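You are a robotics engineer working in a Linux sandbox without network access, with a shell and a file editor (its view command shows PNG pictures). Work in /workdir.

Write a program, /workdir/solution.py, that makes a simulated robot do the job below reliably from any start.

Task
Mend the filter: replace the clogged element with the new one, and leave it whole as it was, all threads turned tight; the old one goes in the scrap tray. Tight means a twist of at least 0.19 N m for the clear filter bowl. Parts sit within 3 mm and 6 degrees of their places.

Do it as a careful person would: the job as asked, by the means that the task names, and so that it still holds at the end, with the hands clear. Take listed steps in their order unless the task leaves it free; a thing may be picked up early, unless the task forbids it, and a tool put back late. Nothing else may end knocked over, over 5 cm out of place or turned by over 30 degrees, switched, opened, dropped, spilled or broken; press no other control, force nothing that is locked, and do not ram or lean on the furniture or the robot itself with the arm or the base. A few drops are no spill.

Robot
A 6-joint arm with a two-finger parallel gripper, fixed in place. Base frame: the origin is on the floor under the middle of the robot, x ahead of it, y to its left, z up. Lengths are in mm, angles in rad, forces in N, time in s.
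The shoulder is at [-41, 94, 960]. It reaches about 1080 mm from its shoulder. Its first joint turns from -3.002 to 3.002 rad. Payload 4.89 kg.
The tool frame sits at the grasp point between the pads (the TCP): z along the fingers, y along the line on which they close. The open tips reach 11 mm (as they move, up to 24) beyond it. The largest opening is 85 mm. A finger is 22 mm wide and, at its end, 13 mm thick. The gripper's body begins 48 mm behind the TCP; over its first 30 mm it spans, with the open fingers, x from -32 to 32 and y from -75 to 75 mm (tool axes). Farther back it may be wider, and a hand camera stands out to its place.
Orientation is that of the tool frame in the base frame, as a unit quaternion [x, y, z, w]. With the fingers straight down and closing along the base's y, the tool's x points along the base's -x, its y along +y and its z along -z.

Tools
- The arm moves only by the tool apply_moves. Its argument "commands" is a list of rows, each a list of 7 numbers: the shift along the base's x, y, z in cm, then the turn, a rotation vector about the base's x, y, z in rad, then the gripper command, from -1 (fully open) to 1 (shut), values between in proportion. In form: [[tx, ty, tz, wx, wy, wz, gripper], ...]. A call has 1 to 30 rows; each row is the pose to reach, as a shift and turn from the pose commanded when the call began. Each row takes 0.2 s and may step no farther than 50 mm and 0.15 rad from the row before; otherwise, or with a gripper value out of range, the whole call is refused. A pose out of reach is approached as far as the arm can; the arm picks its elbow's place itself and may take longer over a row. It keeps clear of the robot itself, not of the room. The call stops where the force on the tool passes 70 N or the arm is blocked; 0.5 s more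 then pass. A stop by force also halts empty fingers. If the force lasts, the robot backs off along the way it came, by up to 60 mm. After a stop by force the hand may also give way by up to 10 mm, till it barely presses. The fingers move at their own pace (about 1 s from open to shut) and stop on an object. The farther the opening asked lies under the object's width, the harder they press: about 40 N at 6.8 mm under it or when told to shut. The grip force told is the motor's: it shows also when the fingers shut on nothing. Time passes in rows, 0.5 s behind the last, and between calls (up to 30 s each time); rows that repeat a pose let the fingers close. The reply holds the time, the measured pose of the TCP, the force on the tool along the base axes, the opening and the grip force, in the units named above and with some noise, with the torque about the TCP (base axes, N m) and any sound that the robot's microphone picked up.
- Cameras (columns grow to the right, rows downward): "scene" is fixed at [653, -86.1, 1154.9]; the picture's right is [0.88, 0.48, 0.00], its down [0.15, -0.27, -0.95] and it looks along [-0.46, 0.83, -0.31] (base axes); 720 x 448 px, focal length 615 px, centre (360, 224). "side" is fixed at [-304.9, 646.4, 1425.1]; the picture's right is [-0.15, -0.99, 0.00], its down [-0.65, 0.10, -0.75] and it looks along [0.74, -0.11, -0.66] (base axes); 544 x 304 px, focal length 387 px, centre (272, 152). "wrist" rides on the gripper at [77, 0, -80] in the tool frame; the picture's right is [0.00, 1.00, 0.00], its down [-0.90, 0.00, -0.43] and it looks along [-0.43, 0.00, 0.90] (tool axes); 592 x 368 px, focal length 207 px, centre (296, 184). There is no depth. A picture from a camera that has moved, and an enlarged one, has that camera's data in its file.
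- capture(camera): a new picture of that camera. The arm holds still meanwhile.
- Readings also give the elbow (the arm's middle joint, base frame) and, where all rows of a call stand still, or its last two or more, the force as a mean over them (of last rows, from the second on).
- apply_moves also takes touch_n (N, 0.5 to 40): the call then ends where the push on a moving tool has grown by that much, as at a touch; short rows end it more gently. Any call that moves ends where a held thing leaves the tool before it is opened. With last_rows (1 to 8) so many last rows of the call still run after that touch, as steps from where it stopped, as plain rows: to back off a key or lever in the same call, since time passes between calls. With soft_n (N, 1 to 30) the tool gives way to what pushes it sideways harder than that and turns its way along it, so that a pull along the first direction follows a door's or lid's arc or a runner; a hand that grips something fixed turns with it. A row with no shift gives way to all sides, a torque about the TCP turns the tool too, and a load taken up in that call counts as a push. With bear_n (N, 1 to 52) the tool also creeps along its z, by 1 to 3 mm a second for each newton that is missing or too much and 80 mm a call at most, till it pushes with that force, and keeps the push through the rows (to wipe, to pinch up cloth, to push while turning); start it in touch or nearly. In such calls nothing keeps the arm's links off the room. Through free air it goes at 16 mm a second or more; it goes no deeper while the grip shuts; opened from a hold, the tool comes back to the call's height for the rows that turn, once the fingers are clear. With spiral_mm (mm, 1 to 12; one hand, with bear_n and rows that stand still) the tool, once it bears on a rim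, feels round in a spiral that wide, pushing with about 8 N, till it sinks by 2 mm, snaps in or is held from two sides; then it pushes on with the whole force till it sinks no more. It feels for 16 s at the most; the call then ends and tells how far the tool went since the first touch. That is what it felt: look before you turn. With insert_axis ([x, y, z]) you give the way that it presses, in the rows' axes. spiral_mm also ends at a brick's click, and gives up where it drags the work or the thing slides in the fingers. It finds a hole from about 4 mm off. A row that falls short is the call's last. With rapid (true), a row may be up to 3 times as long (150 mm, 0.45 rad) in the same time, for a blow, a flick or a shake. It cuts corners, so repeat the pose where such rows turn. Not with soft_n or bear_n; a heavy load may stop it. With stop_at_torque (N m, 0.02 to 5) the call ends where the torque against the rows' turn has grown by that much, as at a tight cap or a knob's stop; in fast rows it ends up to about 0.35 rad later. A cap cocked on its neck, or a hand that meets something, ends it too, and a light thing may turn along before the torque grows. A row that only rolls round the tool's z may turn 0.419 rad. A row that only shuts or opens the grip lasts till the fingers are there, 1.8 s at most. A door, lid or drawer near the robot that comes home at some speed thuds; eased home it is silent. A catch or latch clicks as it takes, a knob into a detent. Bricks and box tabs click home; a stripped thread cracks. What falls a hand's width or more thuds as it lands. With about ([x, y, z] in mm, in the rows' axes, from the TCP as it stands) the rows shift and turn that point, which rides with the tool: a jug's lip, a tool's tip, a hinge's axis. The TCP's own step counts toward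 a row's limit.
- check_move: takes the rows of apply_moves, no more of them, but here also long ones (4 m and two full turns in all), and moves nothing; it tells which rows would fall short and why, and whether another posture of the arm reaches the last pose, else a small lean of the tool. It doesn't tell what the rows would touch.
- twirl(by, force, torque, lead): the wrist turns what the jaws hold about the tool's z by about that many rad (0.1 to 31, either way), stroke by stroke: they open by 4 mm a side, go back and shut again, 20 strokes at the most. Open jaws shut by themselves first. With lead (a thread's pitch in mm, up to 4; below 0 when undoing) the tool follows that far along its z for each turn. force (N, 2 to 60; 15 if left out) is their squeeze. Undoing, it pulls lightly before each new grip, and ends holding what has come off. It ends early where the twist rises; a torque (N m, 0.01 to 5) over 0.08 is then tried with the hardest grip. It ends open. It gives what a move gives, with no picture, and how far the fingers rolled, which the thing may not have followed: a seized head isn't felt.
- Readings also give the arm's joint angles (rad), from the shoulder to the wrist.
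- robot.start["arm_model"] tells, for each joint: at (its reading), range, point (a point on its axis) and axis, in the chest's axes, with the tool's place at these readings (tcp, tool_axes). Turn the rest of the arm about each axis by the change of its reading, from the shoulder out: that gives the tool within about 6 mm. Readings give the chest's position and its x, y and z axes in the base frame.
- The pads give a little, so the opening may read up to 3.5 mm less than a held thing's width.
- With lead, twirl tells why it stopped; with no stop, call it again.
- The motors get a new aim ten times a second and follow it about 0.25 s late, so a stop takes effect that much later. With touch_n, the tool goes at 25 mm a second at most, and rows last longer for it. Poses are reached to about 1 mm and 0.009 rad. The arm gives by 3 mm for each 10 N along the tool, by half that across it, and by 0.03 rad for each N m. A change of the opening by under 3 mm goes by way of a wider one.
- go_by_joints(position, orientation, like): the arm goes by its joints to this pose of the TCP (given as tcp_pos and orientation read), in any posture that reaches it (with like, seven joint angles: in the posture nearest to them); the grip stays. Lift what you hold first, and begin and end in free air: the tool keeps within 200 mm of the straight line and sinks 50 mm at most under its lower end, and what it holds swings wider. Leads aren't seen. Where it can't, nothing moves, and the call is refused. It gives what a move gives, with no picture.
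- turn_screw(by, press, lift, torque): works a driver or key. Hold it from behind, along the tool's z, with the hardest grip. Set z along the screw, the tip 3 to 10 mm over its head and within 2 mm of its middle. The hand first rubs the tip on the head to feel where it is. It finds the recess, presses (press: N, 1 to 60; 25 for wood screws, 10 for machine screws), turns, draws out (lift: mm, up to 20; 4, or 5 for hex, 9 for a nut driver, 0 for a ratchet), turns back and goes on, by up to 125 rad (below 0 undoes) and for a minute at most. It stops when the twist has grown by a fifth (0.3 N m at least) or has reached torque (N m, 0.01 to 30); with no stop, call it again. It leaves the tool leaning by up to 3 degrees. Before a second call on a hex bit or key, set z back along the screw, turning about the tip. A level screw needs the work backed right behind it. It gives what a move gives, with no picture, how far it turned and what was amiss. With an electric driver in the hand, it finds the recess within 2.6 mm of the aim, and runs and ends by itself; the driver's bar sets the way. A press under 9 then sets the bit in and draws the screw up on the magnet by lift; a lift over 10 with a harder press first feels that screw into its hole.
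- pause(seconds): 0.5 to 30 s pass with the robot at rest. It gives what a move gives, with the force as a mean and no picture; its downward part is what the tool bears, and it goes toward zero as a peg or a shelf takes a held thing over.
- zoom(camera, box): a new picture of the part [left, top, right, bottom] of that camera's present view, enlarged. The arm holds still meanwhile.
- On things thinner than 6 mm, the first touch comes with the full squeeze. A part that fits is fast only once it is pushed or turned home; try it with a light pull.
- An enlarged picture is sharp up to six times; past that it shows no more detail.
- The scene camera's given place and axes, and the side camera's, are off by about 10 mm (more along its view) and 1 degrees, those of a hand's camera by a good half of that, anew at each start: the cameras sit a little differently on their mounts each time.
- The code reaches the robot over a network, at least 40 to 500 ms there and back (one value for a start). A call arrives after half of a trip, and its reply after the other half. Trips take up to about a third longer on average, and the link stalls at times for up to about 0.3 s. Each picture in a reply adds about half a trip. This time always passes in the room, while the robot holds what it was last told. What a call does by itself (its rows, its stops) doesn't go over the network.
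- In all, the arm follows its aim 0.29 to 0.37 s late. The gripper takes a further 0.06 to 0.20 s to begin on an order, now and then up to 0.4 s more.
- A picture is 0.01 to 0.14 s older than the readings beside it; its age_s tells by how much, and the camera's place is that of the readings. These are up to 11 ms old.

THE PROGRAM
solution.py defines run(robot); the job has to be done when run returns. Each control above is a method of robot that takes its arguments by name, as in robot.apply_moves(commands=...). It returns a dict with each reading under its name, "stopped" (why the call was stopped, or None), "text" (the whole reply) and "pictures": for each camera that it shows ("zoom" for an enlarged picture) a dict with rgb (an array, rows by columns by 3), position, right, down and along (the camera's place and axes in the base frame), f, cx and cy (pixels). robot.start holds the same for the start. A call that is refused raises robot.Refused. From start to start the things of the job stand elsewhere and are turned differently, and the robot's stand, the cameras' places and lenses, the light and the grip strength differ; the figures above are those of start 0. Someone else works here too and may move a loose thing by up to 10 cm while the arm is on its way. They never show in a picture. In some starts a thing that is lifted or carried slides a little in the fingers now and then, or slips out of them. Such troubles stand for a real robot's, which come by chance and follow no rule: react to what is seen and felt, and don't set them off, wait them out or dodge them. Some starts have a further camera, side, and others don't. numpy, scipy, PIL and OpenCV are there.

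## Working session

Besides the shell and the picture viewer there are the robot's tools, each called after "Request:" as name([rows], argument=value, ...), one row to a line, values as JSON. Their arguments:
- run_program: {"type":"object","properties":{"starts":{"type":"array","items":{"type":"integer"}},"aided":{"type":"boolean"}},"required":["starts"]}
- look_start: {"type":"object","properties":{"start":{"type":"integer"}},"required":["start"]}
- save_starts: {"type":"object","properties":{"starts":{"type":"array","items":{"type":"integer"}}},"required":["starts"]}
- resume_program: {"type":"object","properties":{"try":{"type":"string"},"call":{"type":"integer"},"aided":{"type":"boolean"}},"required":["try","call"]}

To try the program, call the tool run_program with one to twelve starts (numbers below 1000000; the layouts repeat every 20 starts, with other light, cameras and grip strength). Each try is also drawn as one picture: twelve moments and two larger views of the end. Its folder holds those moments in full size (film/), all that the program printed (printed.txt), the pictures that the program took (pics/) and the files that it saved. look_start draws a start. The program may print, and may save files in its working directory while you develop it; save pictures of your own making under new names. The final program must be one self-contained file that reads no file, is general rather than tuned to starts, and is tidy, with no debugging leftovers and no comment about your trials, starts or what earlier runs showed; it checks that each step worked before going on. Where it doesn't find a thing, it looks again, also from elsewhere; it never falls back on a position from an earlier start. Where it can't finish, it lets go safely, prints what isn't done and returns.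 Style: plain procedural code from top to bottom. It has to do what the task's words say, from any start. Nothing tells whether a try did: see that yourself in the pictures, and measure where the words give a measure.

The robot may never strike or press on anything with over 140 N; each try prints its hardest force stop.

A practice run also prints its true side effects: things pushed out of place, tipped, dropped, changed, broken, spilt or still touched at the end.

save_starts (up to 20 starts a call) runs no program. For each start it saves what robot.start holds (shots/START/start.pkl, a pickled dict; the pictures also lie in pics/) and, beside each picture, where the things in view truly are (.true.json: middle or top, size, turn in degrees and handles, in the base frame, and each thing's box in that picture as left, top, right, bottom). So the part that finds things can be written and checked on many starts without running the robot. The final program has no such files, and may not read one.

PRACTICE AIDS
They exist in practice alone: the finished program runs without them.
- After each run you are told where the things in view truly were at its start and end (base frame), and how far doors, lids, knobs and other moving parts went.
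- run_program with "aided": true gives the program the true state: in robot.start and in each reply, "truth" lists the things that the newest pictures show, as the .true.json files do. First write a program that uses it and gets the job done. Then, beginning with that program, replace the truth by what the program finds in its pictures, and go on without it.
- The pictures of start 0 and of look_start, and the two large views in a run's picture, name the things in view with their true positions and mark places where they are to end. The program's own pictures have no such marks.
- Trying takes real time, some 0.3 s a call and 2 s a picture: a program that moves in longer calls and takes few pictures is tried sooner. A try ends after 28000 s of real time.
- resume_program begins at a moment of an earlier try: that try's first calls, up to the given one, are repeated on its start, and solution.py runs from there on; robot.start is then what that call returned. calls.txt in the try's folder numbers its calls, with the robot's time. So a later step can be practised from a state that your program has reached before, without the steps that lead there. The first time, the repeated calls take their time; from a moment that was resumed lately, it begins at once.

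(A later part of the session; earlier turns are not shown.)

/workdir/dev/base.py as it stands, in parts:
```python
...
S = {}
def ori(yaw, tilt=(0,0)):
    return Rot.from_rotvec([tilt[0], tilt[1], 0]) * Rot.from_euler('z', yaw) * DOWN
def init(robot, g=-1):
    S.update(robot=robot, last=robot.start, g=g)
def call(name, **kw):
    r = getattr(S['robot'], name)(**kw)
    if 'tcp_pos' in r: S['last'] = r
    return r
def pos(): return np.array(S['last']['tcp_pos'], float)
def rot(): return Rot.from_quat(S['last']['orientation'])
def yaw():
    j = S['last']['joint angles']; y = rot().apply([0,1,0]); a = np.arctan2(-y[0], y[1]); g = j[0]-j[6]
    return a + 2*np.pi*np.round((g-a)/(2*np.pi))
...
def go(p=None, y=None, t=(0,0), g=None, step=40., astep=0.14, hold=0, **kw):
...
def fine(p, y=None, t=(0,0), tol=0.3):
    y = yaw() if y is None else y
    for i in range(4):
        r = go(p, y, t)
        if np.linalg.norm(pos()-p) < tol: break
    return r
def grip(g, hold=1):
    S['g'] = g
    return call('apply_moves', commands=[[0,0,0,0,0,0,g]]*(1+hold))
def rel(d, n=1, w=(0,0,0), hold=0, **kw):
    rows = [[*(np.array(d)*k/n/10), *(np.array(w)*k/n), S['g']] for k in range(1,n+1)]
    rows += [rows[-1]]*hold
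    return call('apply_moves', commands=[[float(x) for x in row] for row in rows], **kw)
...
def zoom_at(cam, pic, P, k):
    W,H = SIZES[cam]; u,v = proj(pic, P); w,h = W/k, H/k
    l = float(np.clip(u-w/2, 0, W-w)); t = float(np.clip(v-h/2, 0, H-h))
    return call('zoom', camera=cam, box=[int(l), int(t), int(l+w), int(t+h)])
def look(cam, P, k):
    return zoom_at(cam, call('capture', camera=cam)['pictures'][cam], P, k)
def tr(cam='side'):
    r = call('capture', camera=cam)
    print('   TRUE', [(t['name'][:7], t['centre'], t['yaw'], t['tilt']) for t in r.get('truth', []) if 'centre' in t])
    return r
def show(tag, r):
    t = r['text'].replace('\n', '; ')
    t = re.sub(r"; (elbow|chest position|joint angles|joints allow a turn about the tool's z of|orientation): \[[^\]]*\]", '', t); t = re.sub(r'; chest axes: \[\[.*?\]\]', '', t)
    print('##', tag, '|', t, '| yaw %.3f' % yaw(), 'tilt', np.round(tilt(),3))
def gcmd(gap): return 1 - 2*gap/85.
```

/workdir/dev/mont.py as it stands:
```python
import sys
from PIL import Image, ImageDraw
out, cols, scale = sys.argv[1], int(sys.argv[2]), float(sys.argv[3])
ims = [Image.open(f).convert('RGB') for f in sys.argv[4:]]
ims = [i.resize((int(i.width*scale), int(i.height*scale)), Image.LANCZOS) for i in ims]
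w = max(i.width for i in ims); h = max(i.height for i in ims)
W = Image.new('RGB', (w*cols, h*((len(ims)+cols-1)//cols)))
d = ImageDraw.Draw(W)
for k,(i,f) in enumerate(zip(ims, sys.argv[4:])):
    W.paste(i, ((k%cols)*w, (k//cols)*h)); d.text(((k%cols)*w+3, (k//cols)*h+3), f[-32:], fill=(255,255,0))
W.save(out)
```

View /workdir/pics/m.png

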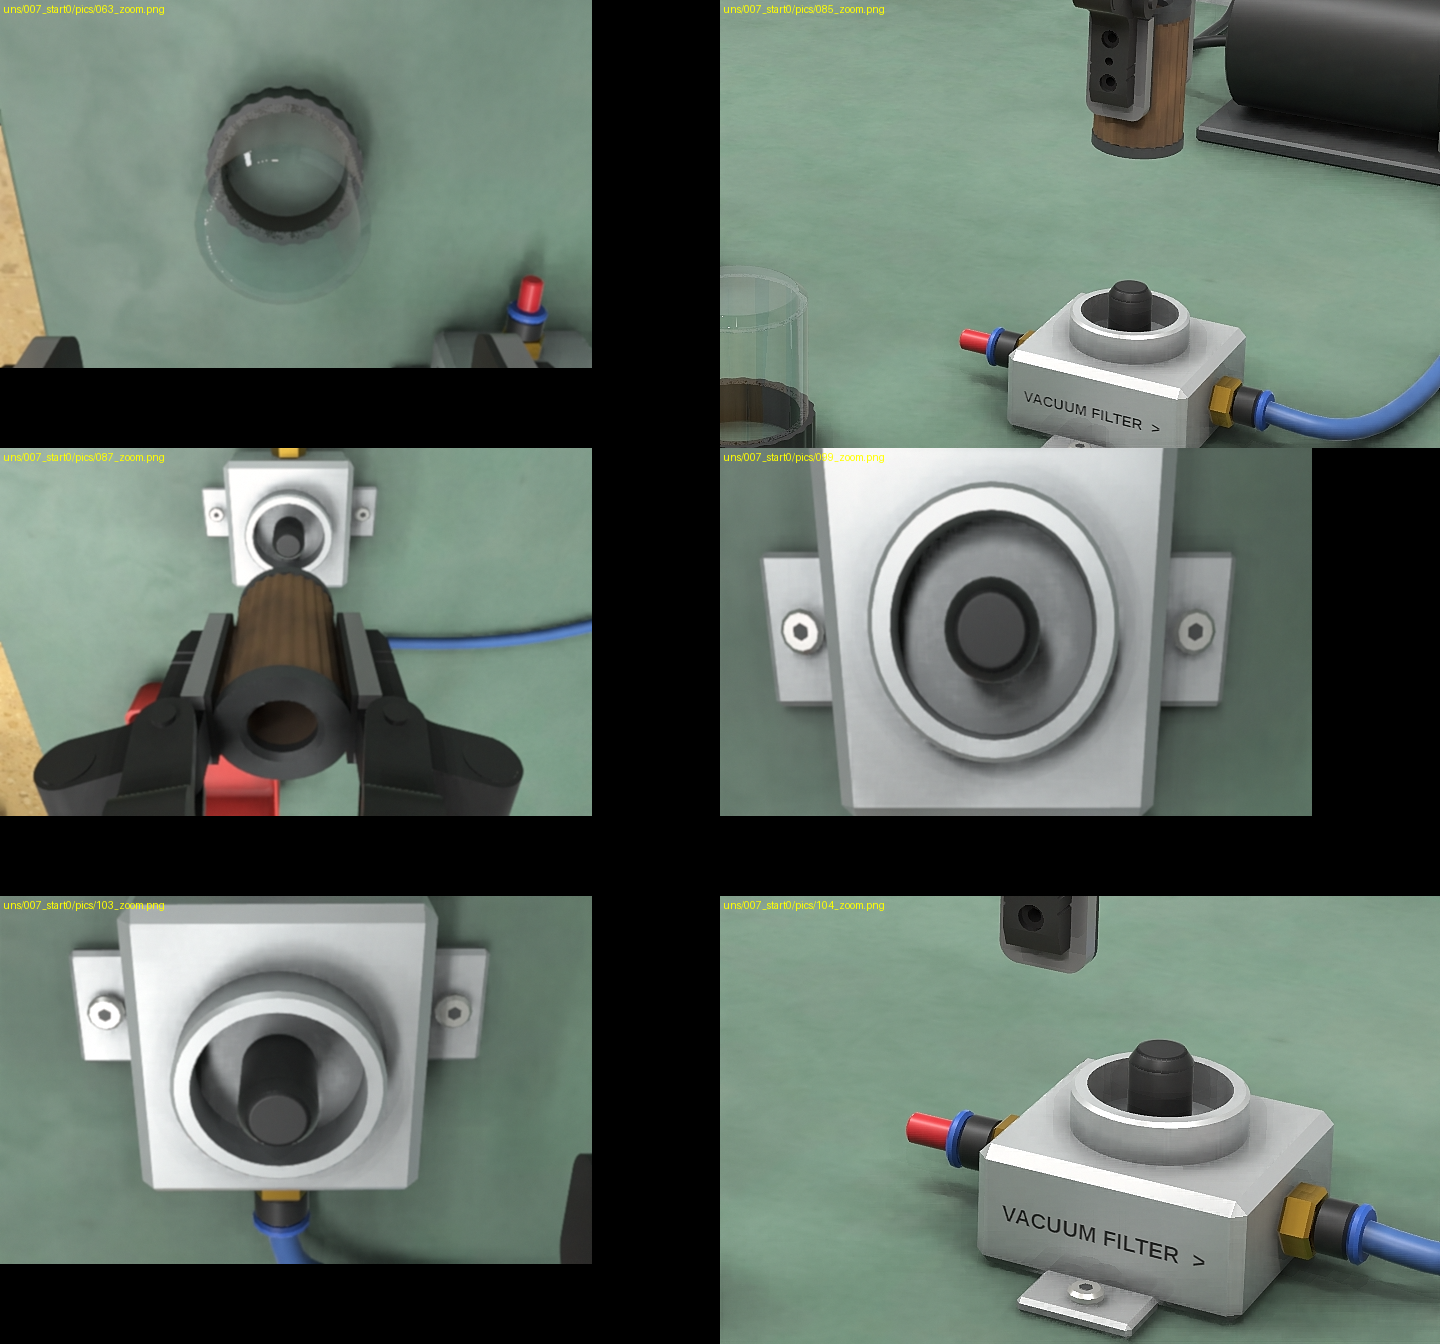

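```bash
cd /workdir; tail -1 runs/007_start0/calls.txt; cat dev/base.py > solution.py; cat >> solution.py <<'E'
def run(robot):
    init(robot, -1)
    F = np.array([340,685,804.])
    sc = robot.capture(camera='scene')['pictures']['scene']
    go([330,685,890]); go([112,707,890], g=gcmd(55))
    look('wrist', [112,707,780], 3)
    go([112,707,780], step=15); fine([112,707,780]); r = grip(1); show('grip', r)
    go([112,707,890], step=25); go([342,685,890]); go([342,685,842], step=15); r=fine([342,685,840]); show('above', r); tr()
    r = rel([0,0,-32], n=16, touch_n=6); show('ins', r); tr()
    r = rel([0,0,0], n=5, bear_n=10); show('bear', r); tr()
    zoom_at('scene', sc, F, 4)
    r = grip(gcmd(55)); show('open', r); tr()
    go(pos()+[0,0,80], step=20); go([229,590,890], g=gcmd(75))
    go([229,590,786], step=15); fine([229,590,786]); r = grip(1); show('grip', r); tr()
    go([229,590,900], step=25); go([340,685,900], 2.5); fine([340,685,895]); tr()
    go([340,685,835], step=10); r = fine([340,685,833]); show('above', r); tr()
    r = rel([0,0,-20], n=10, touch_n=4); show('touch', r); tr()
    zoom_at('scene', sc, F, 4)
    for k in range(8):
        r = rel([0,0,0], n=5, w=(0,0,-0.5), bear_n=5, stop_at_torque=0.2); show('turn', r); tr()
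    r = call('twirl', by=30, force=30, lead=2, torque=0.3); show('twirl', r); tr()
    zoom_at('scene', sc, F, 4)
E
```

```text
89 211.6 s capture
```

Request:
resume_program(try="runs/007_start0", call=89, aided=true)

```text
start 0: the program ran to its end; ended at 346 s after 67 calls; force stops 0; side effects: none; picture: runs/008_start0/film.png
truly, at the start (base frame, mm): new element middle [112.0, 707.0, 767.0], turned 103.0 degrees; clear filter bowl middle [340.0, 685.0, 804.0], turned 0.0 degrees; clogged element middle [340.0, 685.0, 799.0], turned 0.0 degrees; scrap tray top [525.0, 625.0, 744.0], turned 0.0 degrees
truly, at the end (base frame, mm): new element middle [341.0, 685.0, 799.0], turned 103.0 degrees; clear filter bowl middle [340.0, 685.0, 804.0], turned -58.0 degrees; clogged element middle [525.0, 625.0, 771.0], turned 0.0 degrees; scrap tray top [525.0, 625.0, 744.0], turned 0.0 degrees; scrap tray middle [525.0, 625.0, 755.0], turned 0.0 degrees
5.0, 625.0, 771.0], 0.0, 0), ('scrap t', [525.0, 625.0, 755.0], 0.0, 0)]
## turn | time: 275.8; tcp_pos: [340.0, 685.1, 823.1]; contact_force: [0.4, -0.9, 3.5]; wrist_torque: [-0.03, 0.01, 0.02]; finger_gap: 50.5; gripper_force: 38.5 | yaw 0.503 tilt [-0.003  0.003]
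   TRUE [('new ele', [341.0, 685.0, 799.0], 103.0, 0), ('clear f', [340.0, 685.0, 809.0], 2.0, 0), ('clogged', [525.0, 625.0, 771.0], 0.0, 0), ('scrap t', [525.0, 625.0, 755.0], 0.0, 0)]
## turn | time: 277.8; tcp_pos: [340.0, 685.1, 823.0]; contact_force: [-0.1, 0.1, 5.1]; wrist_torque: [-0.03, 0.02, 0.07]; finger_gap: 50.5; gripper_force: 38.7 | yaw 0.004 tilt [-0.002  0.004]
   TRUE [('new ele', [341.0, 685.0, 799.0], 103.0, 0), ('clear f', [340.0, 685.0, 809.0], -27.0, 0), ('clogged', [525.0, 625.0, 771.0], 0.0, 0), ('scrap t', [525.0, 625.0, 755.0], 0.0, 0)]
## turn | time: 279.7; tcp_pos: [340.0, 685.0, 822.8]; contact_force: [-0.8, -0.9, 4.3]; wrist_torque: [-0.03, 0.02, 0.05]; finger_gap: 50.5; gripper_force: 38.4 | yaw -0.497 tilt [0.001 0.004]
   TRUE [('new ele', [341.0, 685.0, 799.0], 103.0, 0), ('clear f', [340.0, 685.0, 808.0], -55.0, 0), ('clogged', [525.0, 625.0, 771.0], 0.0, 0), ('scrap t', [525.0, 625.0, 755.0], 0.0, 0)]
## turn | time: 281.6; tcp_pos: [340.0, 685.0, 822.7]; contact_force: [-1.3, -1.9, 6.3]; wrist_torque: [0.0, 0.03, 0.03]; finger_gap: 50.5; gripper_force: 39.0 | yaw -0.997 tilt [0.002 0.004]
   TRUE [('new ele', [341.0, 685.0, 799.0], 103.0, 0), ('clear f', [340.0, 685.0, 808.0], -84.0, 0), ('clogged', [525.0, 625.0, 771.0], 0.0, 0), ('scrap t', [525.0, 625.0, 755.0], 0.0, 0)]
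## turn | time: 283.6; tcp_pos: [340.2, 685.1, 822.3]; contact_force: [-0.3, -0.5, 3.8]; wrist_torque: [-0.07, 0.0, 0.04]; finger_gap: 50.5; gripper_force: 39.0 | yaw -1.497 tilt [0.004 0.002]
   TRUE [('new ele', [341.0, 685.0, 799.0], 103.0, 0), ('clear f', [340.0, 685.0, 808.0], -113.0, 0), ('clogged', [525.0, 625.0, 771.0], 0.0, 0), ('scrap t', [525.0, 625.0, 755.0], 0.0, 0)]
## twirl | time: 345.7; tcp_pos: [340.3, 685.1, 821.2]; contact_force: [0.1, 0.9, -0.5]; mean force: [-0.04, -0.19, -0.22]; wrist_torque: [-0.02, 0.05, 0.02]; finger_gap: 75.1; gripper_force: 0.1; fingers rolled: 11.362; strokes: 6; stopped: the twist at the wrist rose to the torque asked for | yaw 0.374 tilt [ 0.003 -0.004]
   TRUE [('new ele', [341.0, 685.0, 799.0], 103.0, 0), ('clear f', [340.0, 685.0, 804.0], -58.0, 0), ('clogged', [525.0, 625.0, 771.0], 0.0, 0), ('scrap t', [525.0, 625.0, 755.0], 0.0, 0)]
```

```bash
cd /workdir; d=$(ls -d runs/* | tail -1); cat $d/printed.txt | sed "s/, ('scrap.*//" | cut -c1-430 ;  python3 dev/mont.py pics/m.png 2 1 $(ls $d/pics/*zoom*.png | tail -4)
```

```text
## grip | time: 223.4; tcp_pos: [111.9, 707.0, 780.2]; contact_force: [0.0, -0.2, 0.0]; mean force: [0.09, 0.02, 0.14]; wrist_torque: [-0.01, 0.03, -0.03]; finger_gap: 31.2; gripper_force: 40.1 | yaw -0.002 tilt [-0.006 -0.002]
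## above | time: 232.3; tcp_pos: [341.6, 685.4, 839.9]; contact_force: [0.1, -0.2, 0.2]; wrist_torque: [-0.01, 0.01, 0.01]; finger_gap: 31.2; gripper_force: 39.8 | yaw -0.002 tilt [-0.008  0.002]
   TRUE [('new ele', [341.0, 685.0, 827.0], 103.0, 0), ('clear f', [229.0, 590.0, 772.0], -27.0, 0), ('clogged', [525.0, 625.0, 771.0], 0.0, 0)
## ins | time: 236.6; tcp_pos: [341.1, 685.0, 812.3]; contact_force: [-1.4, -0.5, 0.6]; wrist_torque: [0.01, 0.01, 0.02]; finger_gap: 31.2; gripper_force: 39.9; stopped in row 16: the force on the tool changed by as much as was asked; the commanded pose now lies on the row's line, as far along as the tool got | yaw -0.002 tilt [-0.008  0.002]
   TRUE [('new ele', [341.0, 685.0, 799.0], 103.0, 0), ('clear f', [229.0, 590.0, 772.0], -27.0, 0), ('clogged', [525.0, 625.0, 771.0], 0.0, 0)
## bear | time: 238.6; tcp_pos: [341.1, 685.0, 812.2]; contact_force: [-2.2, -2.9, 9.5]; mean force: [-1.85, -1.82, 9.22]; wrist_torque: [0.0, 0.0, 0.04]; finger_gap: 31.2; gripper_force: 39.8 | yaw -0.002 tilt [-0.004  0.   ]
   TRUE [('new ele', [341.0, 685.0, 799.0], 103.0, 0), ('clear f', [229.0, 590.0, 772.0], -27.0, 0), ('clogged', [525.0, 625.0, 771.0], 0.0, 0)
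## open | time: 241.0; tcp_pos: [341.1, 685.0, 812.3]; contact_force: [-0.7, 0.6, -0.3]; mean force: [0.01, 0.11, -0.14]; wrist_torque: [0.03, -0.02, -0.02]; finger_gap: 55.3; gripper_force: 0.1 | yaw -0.002 tilt [-0.006  0.002]
   TRUE [('new ele', [341.0, 685.0, 799.0], 103.0, 0), ('clear f', [229.0, 590.0, 772.0], -27.0, 0), ('clogged', [525.0, 625.0, 771.0], 0.0, 0)
## grip | time: 249.4; tcp_pos: [229.1, 589.8, 786.3]; contact_force: [0.8, 0.3, -0.7]; mean force: [-0.08, -0.21, 0.0]; wrist_torque: [-0.01, -0.03, -0.07]; finger_gap: 50.5; gripper_force: 39.1 | yaw -0.002 tilt [0.002 0.002]
   TRUE [('new ele', [341.0, 685.0, 799.0], 103.0, 0), ('clear f', [229.0, 590.0, 772.0], -27.0, 0), ('clogged', [525.0, 625.0, 771.0], 0.0, 0)
   TRUE [('new ele', [341.0, 685.0, 799.0], 103.0, 0), ('clear f', [340.0, 686.0, 881.0], 116.0, 1), ('clogged', [525.0, 625.0, 771.0], 0.0, 0)
## above | time: 265.6; tcp_pos: [340.1, 685.8, 833.1]; contact_force: [0.0, -0.6, -1.2]; wrist_torque: [-0.01, 0.03, 0.03]; finger_gap: 50.5; gripper_force: 38.5 | yaw 2.496 tilt [-0.002 -0.006]
   TRUE [('new ele', [341.0, 685.0, 799.0], 103.0, 0), ('clear f', [340.0, 686.0, 819.0], 116.0, 0), ('clogged', [525.0, 625.0, 771.0], 0.0, 0)
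## touch | time: 267.8; tcp_pos: [340.1, 684.8, 823.8]; contact_force: [-0.2, -0.4, 0.8]; wrist_torque: [-0.02, -0.01, 0.02]; finger_gap: 50.5; gripper_force: 38.6; stopped in row 7: the force on the tool changed by as much as was asked; the commanded pose now lies on the row's line, as far along as the tool got | yaw 2.496 tilt [-0.001 -0.004]
   TRUE [('new ele', [341.0, 685.0, 799.0], 103.0, 0), ('clear f', [340.0, 685.0, 809.0], 116.0, 0), ('clogged', [525.0, 625.0, 771.0], 0.0, 0)
## turn | time: 269.9; tcp_pos: [340.1, 684.9, 823.6]; contact_force: [-0.8, -1.2, 4.6]; wrist_torque: [-0.06, 0.02, 0.03]; finger_gap: 50.5; gripper_force: 38.7 | yaw 2.003 tilt [-0.002 -0.003]
   TRUE [('new ele', [341.0, 685.0, 799.0], 103.0, 0), ('clear f', [340.0, 685.0, 809.0], 88.0, 0), ('clogged', [525.0, 625.0, 771.0], 0.0, 0)
## turn | time: 271.9; tcp_pos: [340.1, 684.9, 823.5]; contact_force: [-0.5, -1.0, 3.3]; wrist_torque: [-0.04, 0.02, 0.07]; finger_gap: 50.5; gripper_force: 39.1 | yaw 1.499 tilt [-0.004 -0.001]
   TRUE [('new ele', [341.0, 685.0, 799.0], 103.0, 0), ('clear f', [340.0, 685.0, 809.0], 59.0, 0), ('clogged', [525.0, 625.0, 771.0], 0.0, 0)
## turn | time: 273.8; tcp_pos: [340.1, 684.9, 823.3]; contact_force: [-1.1, -1.5, 3.9]; wrist_torque: [-0.03, -0.01, 0.05]; finger_gap: 50.5; gripper_force: 38.7 | yaw 1.003 tilt [-0.004 -0.   ]
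   TRUE [('new ele', [341.0, 685.0, 799.0], 103.0, 0), ('clear f', [340.0, 685.0, 809.0], 31.0, 0), ('clogged', [525.0, 625.0, 771.0], 0.0, 0)
## turn | time: 275.8; tcp_pos: [340.0, 685.1, 823.1]; contact_force: [0.4, -0.9, 3.5]; wrist_torque: [-0.03, 0.01, 0.02]; finger_gap: 50.5; gripper_force: 38.5 | yaw 0.503 tilt [-0.003  0.003]
   TRUE [('new ele', [341.0, 685.0, 799.0], 103.0, 0), ('clear f', [340.0, 685.0, 809.0], 2.0, 0), ('clogged', [525.0, 625.0, 771.0], 0.0, 0)
## turn | time: 277.8; tcp_pos: [340.0, 685.1, 823.0]; contact_force: [-0.1, 0.1, 5.1]; wrist_torque: [-0.03, 0.02, 0.07]; finger_gap: 50.5; gripper_force: 38.7 | yaw 0.004 tilt [-0.002  0.004]
   TRUE [('new ele', [341.0, 685.0, 799.0], 103.0, 0), ('clear f', [340.0, 685.0, 809.0], -27.0, 0), ('clogged', [525.0, 625.0, 771.0], 0.0, 0)
## turn | time: 279.7; tcp_pos: [340.0, 685.0, 822.8]; contact_force: [-0.8, -0.9, 4.3]; wrist_torque: [-0.03, 0.02, 0.05]; finger_gap: 50.5; gripper_force: 38.4 | yaw -0.497 tilt [0.001 0.004]
   TRUE [('new ele', [341.0, 685.0, 799.0], 103.0, 0), ('clear f', [340.0, 685.0, 808.0], -55.0, 0), ('clogged', [525.0, 625.0, 771.0], 0.0, 0)
## turn | time: 281.6; tcp_pos: [340.0, 685.0, 822.7]; contact_force: [-1.3, -1.9, 6.3]; wrist_torque: [0.0, 0.03, 0.03]; finger_gap: 50.5; gripper_force: 39.0 | yaw -0.997 tilt [0.002 0.004]
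   TRUE [('new ele', [341.0, 685.0, 799.0], 103.0, 0), ('clear f', [340.0, 685.0, 808.0], -84.0, 0), ('clogged', [525.0, 625.0, 771.0], 0.0, 0)
## turn | time: 283.6; tcp_pos: [340.2, 685.1, 822.3]; contact_force: [-0.3, -0.5, 3.8]; wrist_torque: [-0.07, 0.0, 0.04]; finger_gap: 50.5; gripper_force: 39.0 | yaw -1.497 tilt [0.004 0.002]
   TRUE [('new ele', [341.0, 685.0, 799.0], 103.0, 0), ('clear f', [340.0, 685.0, 808.0], -113.0, 0), ('clogged', [525.0, 625.0, 771.0], 0.0, 0)
## twirl | time: 345.7; tcp_pos: [340.3, 685.1, 821.2]; contact_force: [0.1, 0.9, -0.5]; mean force: [-0.04, -0.19, -0.22]; wrist_torque: [-0.02, 0.05, 0.02]; finger_gap: 75.1; gripper_force: 0.1; fingers rolled: 11.362; strokes: 6; stopped: the twist at the wrist rose to the torque asked for | yaw 0.374 tilt [ 0.003 -0.004]
   TRUE [('new ele', [341.0, 685.0, 799.0], 103.0, 0), ('clear f', [340.0, 685.0, 804.0], -58.0, 0), ('clogged', [525.0, 625.0, 771.0], 0.0, 0)
```

View /workdir/pics/m.png

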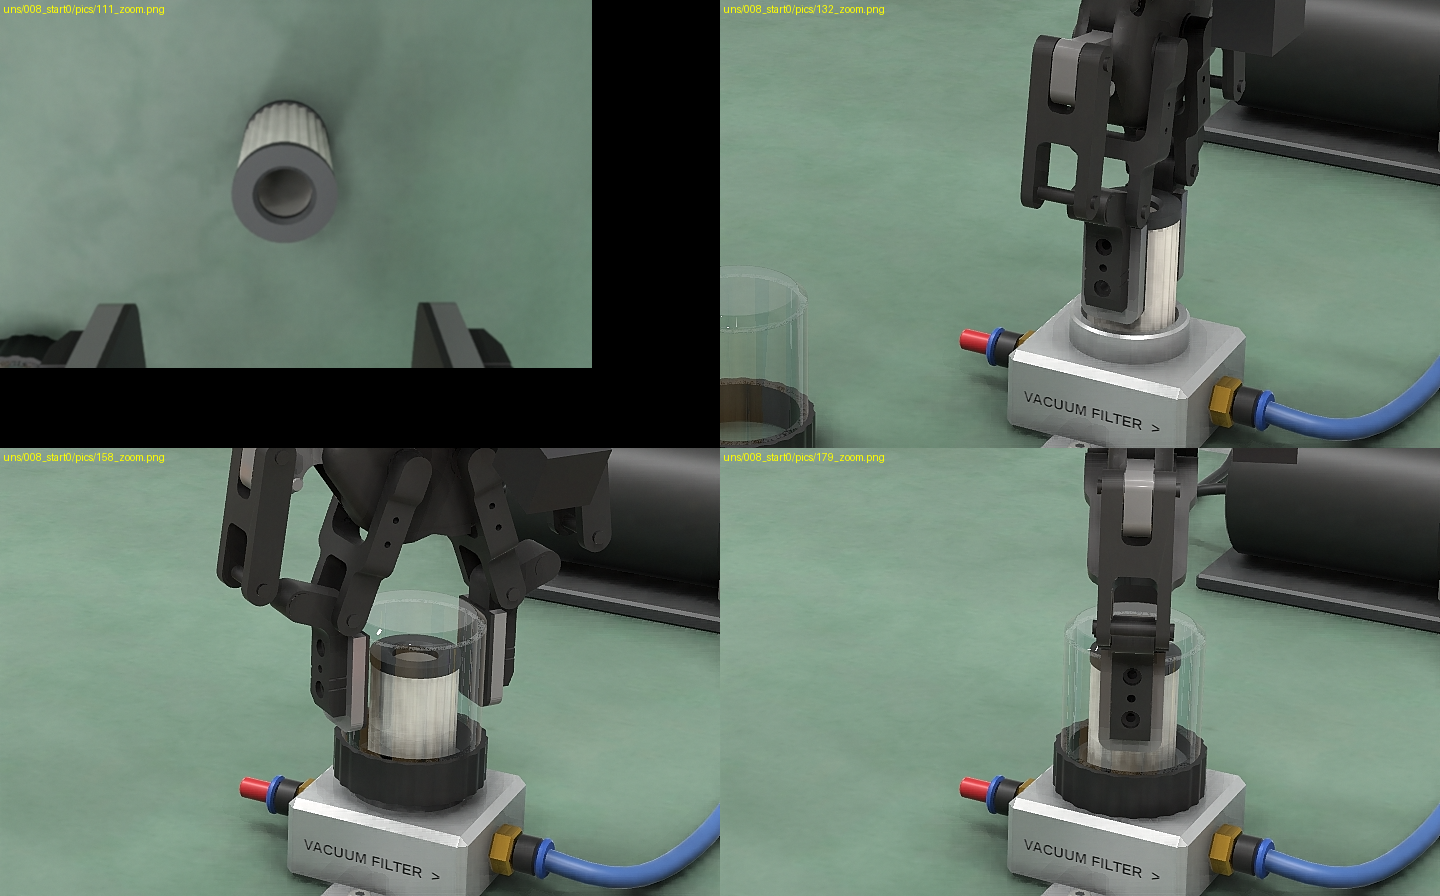

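```bash
cd /workdir; tail -1 runs/008_start0/calls.txt; cat dev/base.py > solution.py; cat >> solution.py <<'E'
def tq(n=4):
    v = [rel([0,0,0])['wrist_torque'][2] for i in range(n)]
    return round(float(np.mean(v)),3)
def run(robot):
    init(robot, gcmd(75))
    fine([340,685,818], 1.5); r = grip(1); show('grip', r); print(tq())
    for k in range(14):
        r = rel([0,0,0], w=(0,0,0.05)); print('undo', round(yaw(),3), r['wrist_torque'][2], tq(3))
    for k in range(50):
        r = rel([0,0,0], w=(0,0,-0.05)); print('do', round(yaw(),3), r['wrist_torque'][2], tq(3), pos()[2], [k for k in r if 'sound' in k or 'hear' in k])
        if k%10==9: tr()
        if 'crack' in r['text']: show('crack', r); break
    show('end', r); tr()
E
```

```text
156 346.1 s zoom
```

Request:
resume_program(try="runs/008_start0", call=156, aided=true)

```text
start 0: the program ran to its end; ended at 598 s after 271 calls; force stops 0; side effects: vf bowl is still touched; picture: runs/009_start0/film.png
truly, at the start (base frame, mm): new element middle [112.0, 707.0, 767.0], turned 103.0 degrees; clear filter bowl middle [340.0, 685.0, 804.0], turned 0.0 degrees; clogged element middle [340.0, 685.0, 799.0], turned 0.0 degrees; scrap tray top [525.0, 625.0, 744.0], turned 0.0 degrees
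truly, at the end (base frame, mm): new element middle [341.0, 685.0, 799.0], turned 103.0 degrees; clear filter bowl middle [340.0, 685.0, 804.0], turned -64.0 degrees; clogged element middle [525.0, 625.0, 771.0], turned 0.0 degrees; scrap tray top [525.0, 625.0, 744.0], turned 0.0 degrees; scrap tray middle [525.0, 625.0, 755.0], turned 0.0 degrees
8.7 []
do 1.707 0.15 0.19 818.7 []
   TRUE [('new ele', [341.0, 685.0, 799.0], 103.0, 0), ('clear f', [340.0, 685.0, 804.0], -45.0, 0), ('clogged', [525.0, 625.0, 771.0], 0.0, 0), ('scrap t', [525.0, 625.0, 755.0], 0.0, 0)]
do 1.651 0.19 0.19 818.7 []
do 1.61 0.23 0.22 818.7 []
do 1.557 0.27 0.29 818.7 []
do 1.51 0.35 0.313 818.7 []
do 1.46 0.35 0.36 818.7 []
do 1.409 0.35 0.343 818.7 []
do 1.381 1.14 1.007 818.6 []
do 1.335 1.23 1.203 818.3 []
do 1.281 1.1 0.97 818.5 []
do 1.227 0.98 0.997 818.6 []
   TRUE [('new ele', [341.0, 685.0, 799.0], 103.0, 0), ('clear f', [340.0, 685.0, 804.0], -64.0, 0), ('clogged', [525.0, 625.0, 771.0], 0.0, 0), ('scrap t', [525.0, 625.0, 755.0], 0.0, 0)]
do 1.175 0.93 0.93 818.5 []
do 1.116 0.65 0.627 818.6 []
do 1.072 0.75 0.733 818.7 []
do 1.029 0.94 1.04 818.6 []
do 0.984 1.16 1.107 818.5 []
do 0.935 1.16 1.16 818.5 []
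do 0.884 1.12 1.147 818.2 []
do 0.832 0.99 0.93 818.6 []
do 0.773 0.82 0.847 818.5 []
do 0.721 0.7 0.673 818.5 []
   TRUE [('new ele', [341.0, 685.0, 799.0], 103.0, 0), ('clear f', [340.0, 685.0, 804.0], -64.0, 0), ('clogged', [525.0, 625.0, 771.0], 0.0, 0), ('scrap t', [525.0, 625.0, 755.0], 0.0, 0)]
do 0.675 0.94 0.8 818.5 []
do 0.635 1.06 1.127 818.6 []
do 0.588 1.32 1.31 818.7 []
do 0.537 1.2 1.177 818.6 []
do 0.481 1.13 1.1 818.5 []
do 0.427 0.96 0.88 818.4 []
do 0.378 0.9 0.847 818.4 []
do 0.323 0.63 0.637 818.6 []
do 0.273 0.75 0.803 818.8 []
do 0.237 1.15 1.127 818.8 []
   TRUE [('new ele', [341.0, 685.0, 799.0], 103.0, 0), ('clear f', [340.0, 685.0, 804.0], -64.0, 0), ('clogged', [525.0, 625.0, 771.0], 0.0, 0), ('scrap t', [525.0, 625.0, 755.0], 0.0, 0)]
do 0.192 1.3 1.263 818.7 []
do 0.132 1.21 1.113 818.6 []
do 0.076 0.95 0.913 818.7 []
do 0.03 1.01 0.91 818.6 []
do -0.02 0.86 0.843 818.6 []
do -0.084 0.62 0.567 818.5 []
do -0.122 0.91 0.83 818.8 []
do -0.158 1.26 1.173 818.9 []
do -0.21 1.26 1.193 818.5 []
do -0.263 1.13 1.097 818.4 []
   TRUE [('new ele', [341.0, 685.0, 799.0], 103.0, 0), ('clear f', [340.0, 685.0, 804.0], -64.0, 0), ('clogged', [525.0, 625.0, 771.0], 0.0, 0), ('scrap t', [525.0, 625.0, 755.0], 0.0, 0)]
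## end | time: 594.5; tcp_pos: [341.6, 684.5, 818.4]; contact_force: [5.0, -2.7, 2.2]; wrist_torque: [0.01, 0.04, 1.13]; finger_gap: 51.2; gripper_force: 39.7 | yaw -0.265 tilt [-0.001 -0.006]
   TRUE [('new ele', [341.0, 685.0, 799.0], 103.0, 0), ('clear f', [340.0, 685.0, 804.0], -64.0, 0), ('clogged', [525.0, 625.0, 771.0], 0.0, 0), ('scrap t', [525.0, 625.0, 755.0], 0.0, 0)]
```

```bash
cd /workdir; d=$(ls -d runs/* | tail -1); cat $d/printed.txt | sed "s/, ('clogged.*//" | cut -c1-430
```

```text
## grip | time: 353.8; tcp_pos: [340.2, 685.1, 818.8]; contact_force: [1.2, -3.3, 3.0]; mean force: [0.87, -1.73, 1.41]; wrist_torque: [-0.03, 0.02, 0.0]; finger_gap: 50.6; gripper_force: 38.8 | yaw 1.501 tilt [0.    0.003]
0.007
undo 1.537 -0.27 -0.3
undo 1.588 -0.28 -0.23
undo 1.639 -0.23 -0.187
undo 1.69 -0.16 -0.167
undo 1.745 -0.15 -0.12
undo 1.792 -0.07 -0.063
undo 1.845 -0.07 -0.07
undo 1.897 -0.07 -0.04
undo 1.943 -0.03 -0.037
undo 1.996 -0.02 -0.047
undo 2.043 -0.03 -0.053
undo 2.094 -0.04 -0.017
undo 2.147 -0.03 -0.06
undo 2.195 -0.06 -0.03
do 2.15 0.04 0.053 818.8 []
do 2.099 0.03 0.053 818.8 []
do 2.05 0.02 0.057 818.8 []
do 2.001 0.07 0.02 818.8 []
do 1.952 0.05 0.027 818.8 []
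do 1.896 0.05 0.037 818.7 []
do 1.855 0.09 0.053 818.7 []
do 1.802 0.07 0.127 818.7 []
do 1.752 0.09 0.133 818.7 []
do 1.707 0.15 0.19 818.7 []
   TRUE [('new ele', [341.0, 685.0, 799.0], 103.0, 0), ('clear f', [340.0, 685.0, 804.0], -45.0, 0)
do 1.651 0.19 0.19 818.7 []
do 1.61 0.23 0.22 818.7 []
do 1.557 0.27 0.29 818.7 []
do 1.51 0.35 0.313 818.7 []
do 1.46 0.35 0.36 818.7 []
do 1.409 0.35 0.343 818.7 []
do 1.381 1.14 1.007 818.6 []
do 1.335 1.23 1.203 818.3 []
do 1.281 1.1 0.97 818.5 []
do 1.227 0.98 0.997 818.6 []
   TRUE [('new ele', [341.0, 685.0, 799.0], 103.0, 0), ('clear f', [340.0, 685.0, 804.0], -64.0, 0)
do 1.175 0.93 0.93 818.5 []
do 1.116 0.65 0.627 818.6 []
do 1.072 0.75 0.733 818.7 []
do 1.029 0.94 1.04 818.6 []
do 0.984 1.16 1.107 818.5 []
do 0.935 1.16 1.16 818.5 []
do 0.884 1.12 1.147 818.2 []
do 0.832 0.99 0.93 818.6 []
do 0.773 0.82 0.847 818.5 []
do 0.721 0.7 0.673 818.5 []
   TRUE [('new ele', [341.0, 685.0, 799.0], 103.0, 0), ('clear f', [340.0, 685.0, 804.0], -64.0, 0)
do 0.675 0.94 0.8 818.5 []
do 0.635 1.06 1.127 818.6 []
do 0.588 1.32 1.31 818.7 []
do 0.537 1.2 1.177 818.6 []
do 0.481 1.13 1.1 818.5 []
do 0.427 0.96 0.88 818.4 []
do 0.378 0.9 0.847 818.4 []
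do 0.323 0.63 0.637 818.6 []
do 0.273 0.75 0.803 818.8 []
do 0.237 1.15 1.127 818.8 []
   TRUE [('new ele', [341.0, 685.0, 799.0], 103.0, 0), ('clear f', [340.0, 685.0, 804.0], -64.0, 0)
do 0.192 1.3 1.263 818.7 []
do 0.132 1.21 1.113 818.6 []
do 0.076 0.95 0.913 818.7 []
do 0.03 1.01 0.91 818.6 []
do -0.02 0.86 0.843 818.6 []
do -0.084 0.62 0.567 818.5 []
do -0.122 0.91 0.83 818.8 []
do -0.158 1.26 1.173 818.9 []
do -0.21 1.26 1.193 818.5 []
do -0.263 1.13 1.097 818.4 []
   TRUE [('new ele', [341.0, 685.0, 799.0], 103.0, 0), ('clear f', [340.0, 685.0, 804.0], -64.0, 0)
## end | time: 594.5; tcp_pos: [341.6, 684.5, 818.4]; contact_force: [5.0, -2.7, 2.2]; wrist_torque: [0.01, 0.04, 1.13]; finger_gap: 51.2; gripper_force: 39.7 | yaw -0.265 tilt [-0.001 -0.006]
   TRUE [('new ele', [341.0, 685.0, 799.0], 103.0, 0), ('clear f', [340.0, 685.0, 804.0], -64.0, 0)
```

```bash
cd /workdir; cat > dev/aided1.py <<'E'
LOG = []
_call = call
def call(name, **kw):
    r = _call(name, **kw)
    e = {k: v for k, v in r.items() if k != 'pictures'}; e['name'] = name; e['kw'] = kw; e['tag'] = S.get('tag')
    e['pics'] = {c: {k: v for k, v in p.items()} for c, p in r['pictures'].items()}
    LOG.append(e)
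    if r['stopped'] and 'as much as was asked' not in r['stopped']: print('STOP', S.get('tag'), r['stopped'])
    extra = [k for k in r if k not in KNOWN]
    if extra: print('EXTRA', S.get('tag'), {k: r[k] for k in extra})
    return r
KNOWN = {'stopped', 'text', 'time', 'tcp_pos', 'orientation', 'contact_force', 'mean force', 'wrist_torque', 'finger_gap', 'gripper_force', 'joint angles', 'elbow', "joints allow a turn about the tool's z of", 'chest position', 'chest axes', 'truth', 'pictures'}
T = {}
def upd(r):
    for t in r['truth']:
        if t['name'] in ('new element','clear filter bowl','clogged element','scrap tray'):
            T[t['name'].split()[0]] = t
def P(n): return np.array(T[n].get('centre', T[n].get('top')), float)
def wrist(P=None, k=1):
    if P is None: r = call('capture', camera='wrist')
    else:
        pic = dict(position=pos()+rot().apply([77,0,-80]), right=rot().apply([0,1,0]), down=rot().apply([-.9025,0,-.4305]), along=rot().apply([-.4305,0,.9025]), f=206.8, cx=296, cy=184)
        r = zoom_at('wrist', pic, P, k)
    upd(r); return r
def inhand(n):
    S['tag'] = 'inhand '+n
    wrist(pos()+[0,0,-5], 1.8)
    print('  inhand', n, 't', S['last']['time'], np.round(rot().inv().apply(P(n)-pos()),1), 'tilt', T[n]['tilt'], 'gap', S['last']['finger_gap'])
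def pick(n, dz, opening, y):
    S['tag'] = 'pick '+n
    c = P(n); go([c[0], c[1], 900], y, g=gcmd(opening))
    for z in (c[2]+dz+90, c[2]+dz+50, c[2]+dz):
        for i in range(3):
            go([c[0], c[1], z], y, step=15); wrist(c, 2.5)
            if np.linalg.norm(P(n)-c) < 2: break
            print('MOVED', n, 'at height', z, c, P(n), T[n]); c = P(n); go([pos()[0], pos()[1], 900])
            go([c[0], c[1], 900])
    fine(c+[0,0,dz], y); r = grip(1)
    inhand(n)
def run(robot):
    try: job(robot)
    finally: pickle.dump([{k:v for k,v in robot.start.items()}]+LOG, open('log.pkl','wb'))
def job(robot):
    init(robot); upd(robot.start)
    F = P('clogged'); az = np.arctan2(F[1], F[0]); y0 = az-0.16
    u = np.array([np.cos(y0), np.sin(y0), 0])
    S['tag'] = 'survey'
    go([F[0],F[1],1020]-40*u, y0); wrist()
    r = call('zoom', camera='wrist', box=[118,0,474,221]); upd(r)
    S['tag'] = 'calib'
    cap = F+[0,0,27]
    for dy, h, tl in ((0,110,0),(1.0,100,0.35),(2.3,60,0),(-1.0,70,-0.3),(-2.6,60,0)):
        y = y0+dy; t = tl*np.array([-np.sin(y), np.cos(y)])
        go(cap - ori(y,t).apply([0,0,h]), y, t); wrist(cap, 4 if h>80 else 3)
    S['tag'] = 'unscrew'
    j1 = S['last']['joint angles'][0]
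    lo, hi = j1-2.8, j1+2.8
    z = F[2]+19
    go([F[0],F[1],z], lo, step=15, g=gcmd(68))
    for s in range(3):
        fine([F[0],F[1],z], lo); grip(1)
        if s == 0: show('break', rel([0,0,0.16], n=5, w=(0,0,0.5)))
        dz = (hi-yaw())/np.pi
        r = rel([0,0,dz], n=16, w=(0,0,hi-yaw())); z += 5.6/np.pi; show('stroke', r)
        if s < 2: grip(gcmd(68), 0); rel([0,0,0], n=14, w=(0,0,lo-yaw()))
    r = rel([0,0,8], n=4, touch_n=10); show('pull', r)
    go([F[0],F[1],900], step=15); inhand('clear')
    best = max((min(np.linalg.norm(q[:2]-P('new')[:2]), np.linalg.norm(q[:2]-P('scrap')[:2])-50), i, q) for i,q in enumerate([F+d for d in ([-120,-70,0],[-120,70,0],[-20,130,0],[-160,0,0])]))
    q = best[2]
    go([q[0],q[1],900], y0); inhand('clear')
    go([q[0],q[1],800], step=20); inhand('clear')
    r = rel([0,0,-24], n=8, touch_n=3); show('park', r); grip(gcmd(75)); go([q[0],q[1],900], step=25)
    wrist(q, 2.5)
    pick('clogged', 14, 55, y0)
    go([F[0],F[1],890], step=15); inhand('clogged')
    c = P('scrap'); go([c[0],c[1],890]); inhand('clogged'); wrist()
    if np.linalg.norm((P('scrap')-c)[:2])>2: print('MOVED tray', c, P('scrap')); c = P('scrap'); go([c[0],c[1],890])
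    go([c[0],c[1],800], step=20); inhand('clogged')
    r = rel([0,0,-24], n=8, touch_n=3); show('scrap', r); grip(gcmd(55)); go([c[0],c[1],900], step=25); wrist()
    pick('new', 14, 60, y0)
    go([pos()[0],pos()[1],890], step=20); inhand('new')
    go([F[0],F[1],890]); inhand('new')
    go([F[0],F[1],850], step=15); fine([F[0],F[1],848]); inhand('new')
    r = rel([0,0,-40], n=14, touch_n=5); show('insert', r); grip(gcmd(55)); go([F[0],F[1],900], step=25); wrist(cap, 3)
    pick('clear', 14, 75, y0)
    go([pos()[0],pos()[1],900], step=20); inhand('clear')
    go([F[0],F[1],900], hi); fine([F[0],F[1],890]); inhand('clear')
    go([F[0],F[1],835], step=10); fine([F[0],F[1],833]); inhand('clear')
    S['tag'] = 'screw'
    r = rel([0,0,-20], n=10, touch_n=4); show('touch', r)
    for s in range(4):
        r = rel([0,0,0], n=28, w=(0,0,lo-yaw()), bear_n=5, stop_at_torque=0.15); show('stroke', r)
        if r['stopped']: break
        z = pos()[2]; grip(gcmd(68), 0); rel([0,0,0], n=14, w=(0,0,hi-yaw())); fine([F[0],F[1],z], hi); grip(1)
    if yaw() > lo+0.7:
        r = rel([0,0,0], n=20, w=(0,0,-0.7), stop_at_torque=0.25); show('tight', r)
    grip(gcmd(70)); go([F[0],F[1],900], step=20); wrist(cap,3)
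E
cat dev/base.py dev/aided1.py > solution.py
```

```text
(no output)
```

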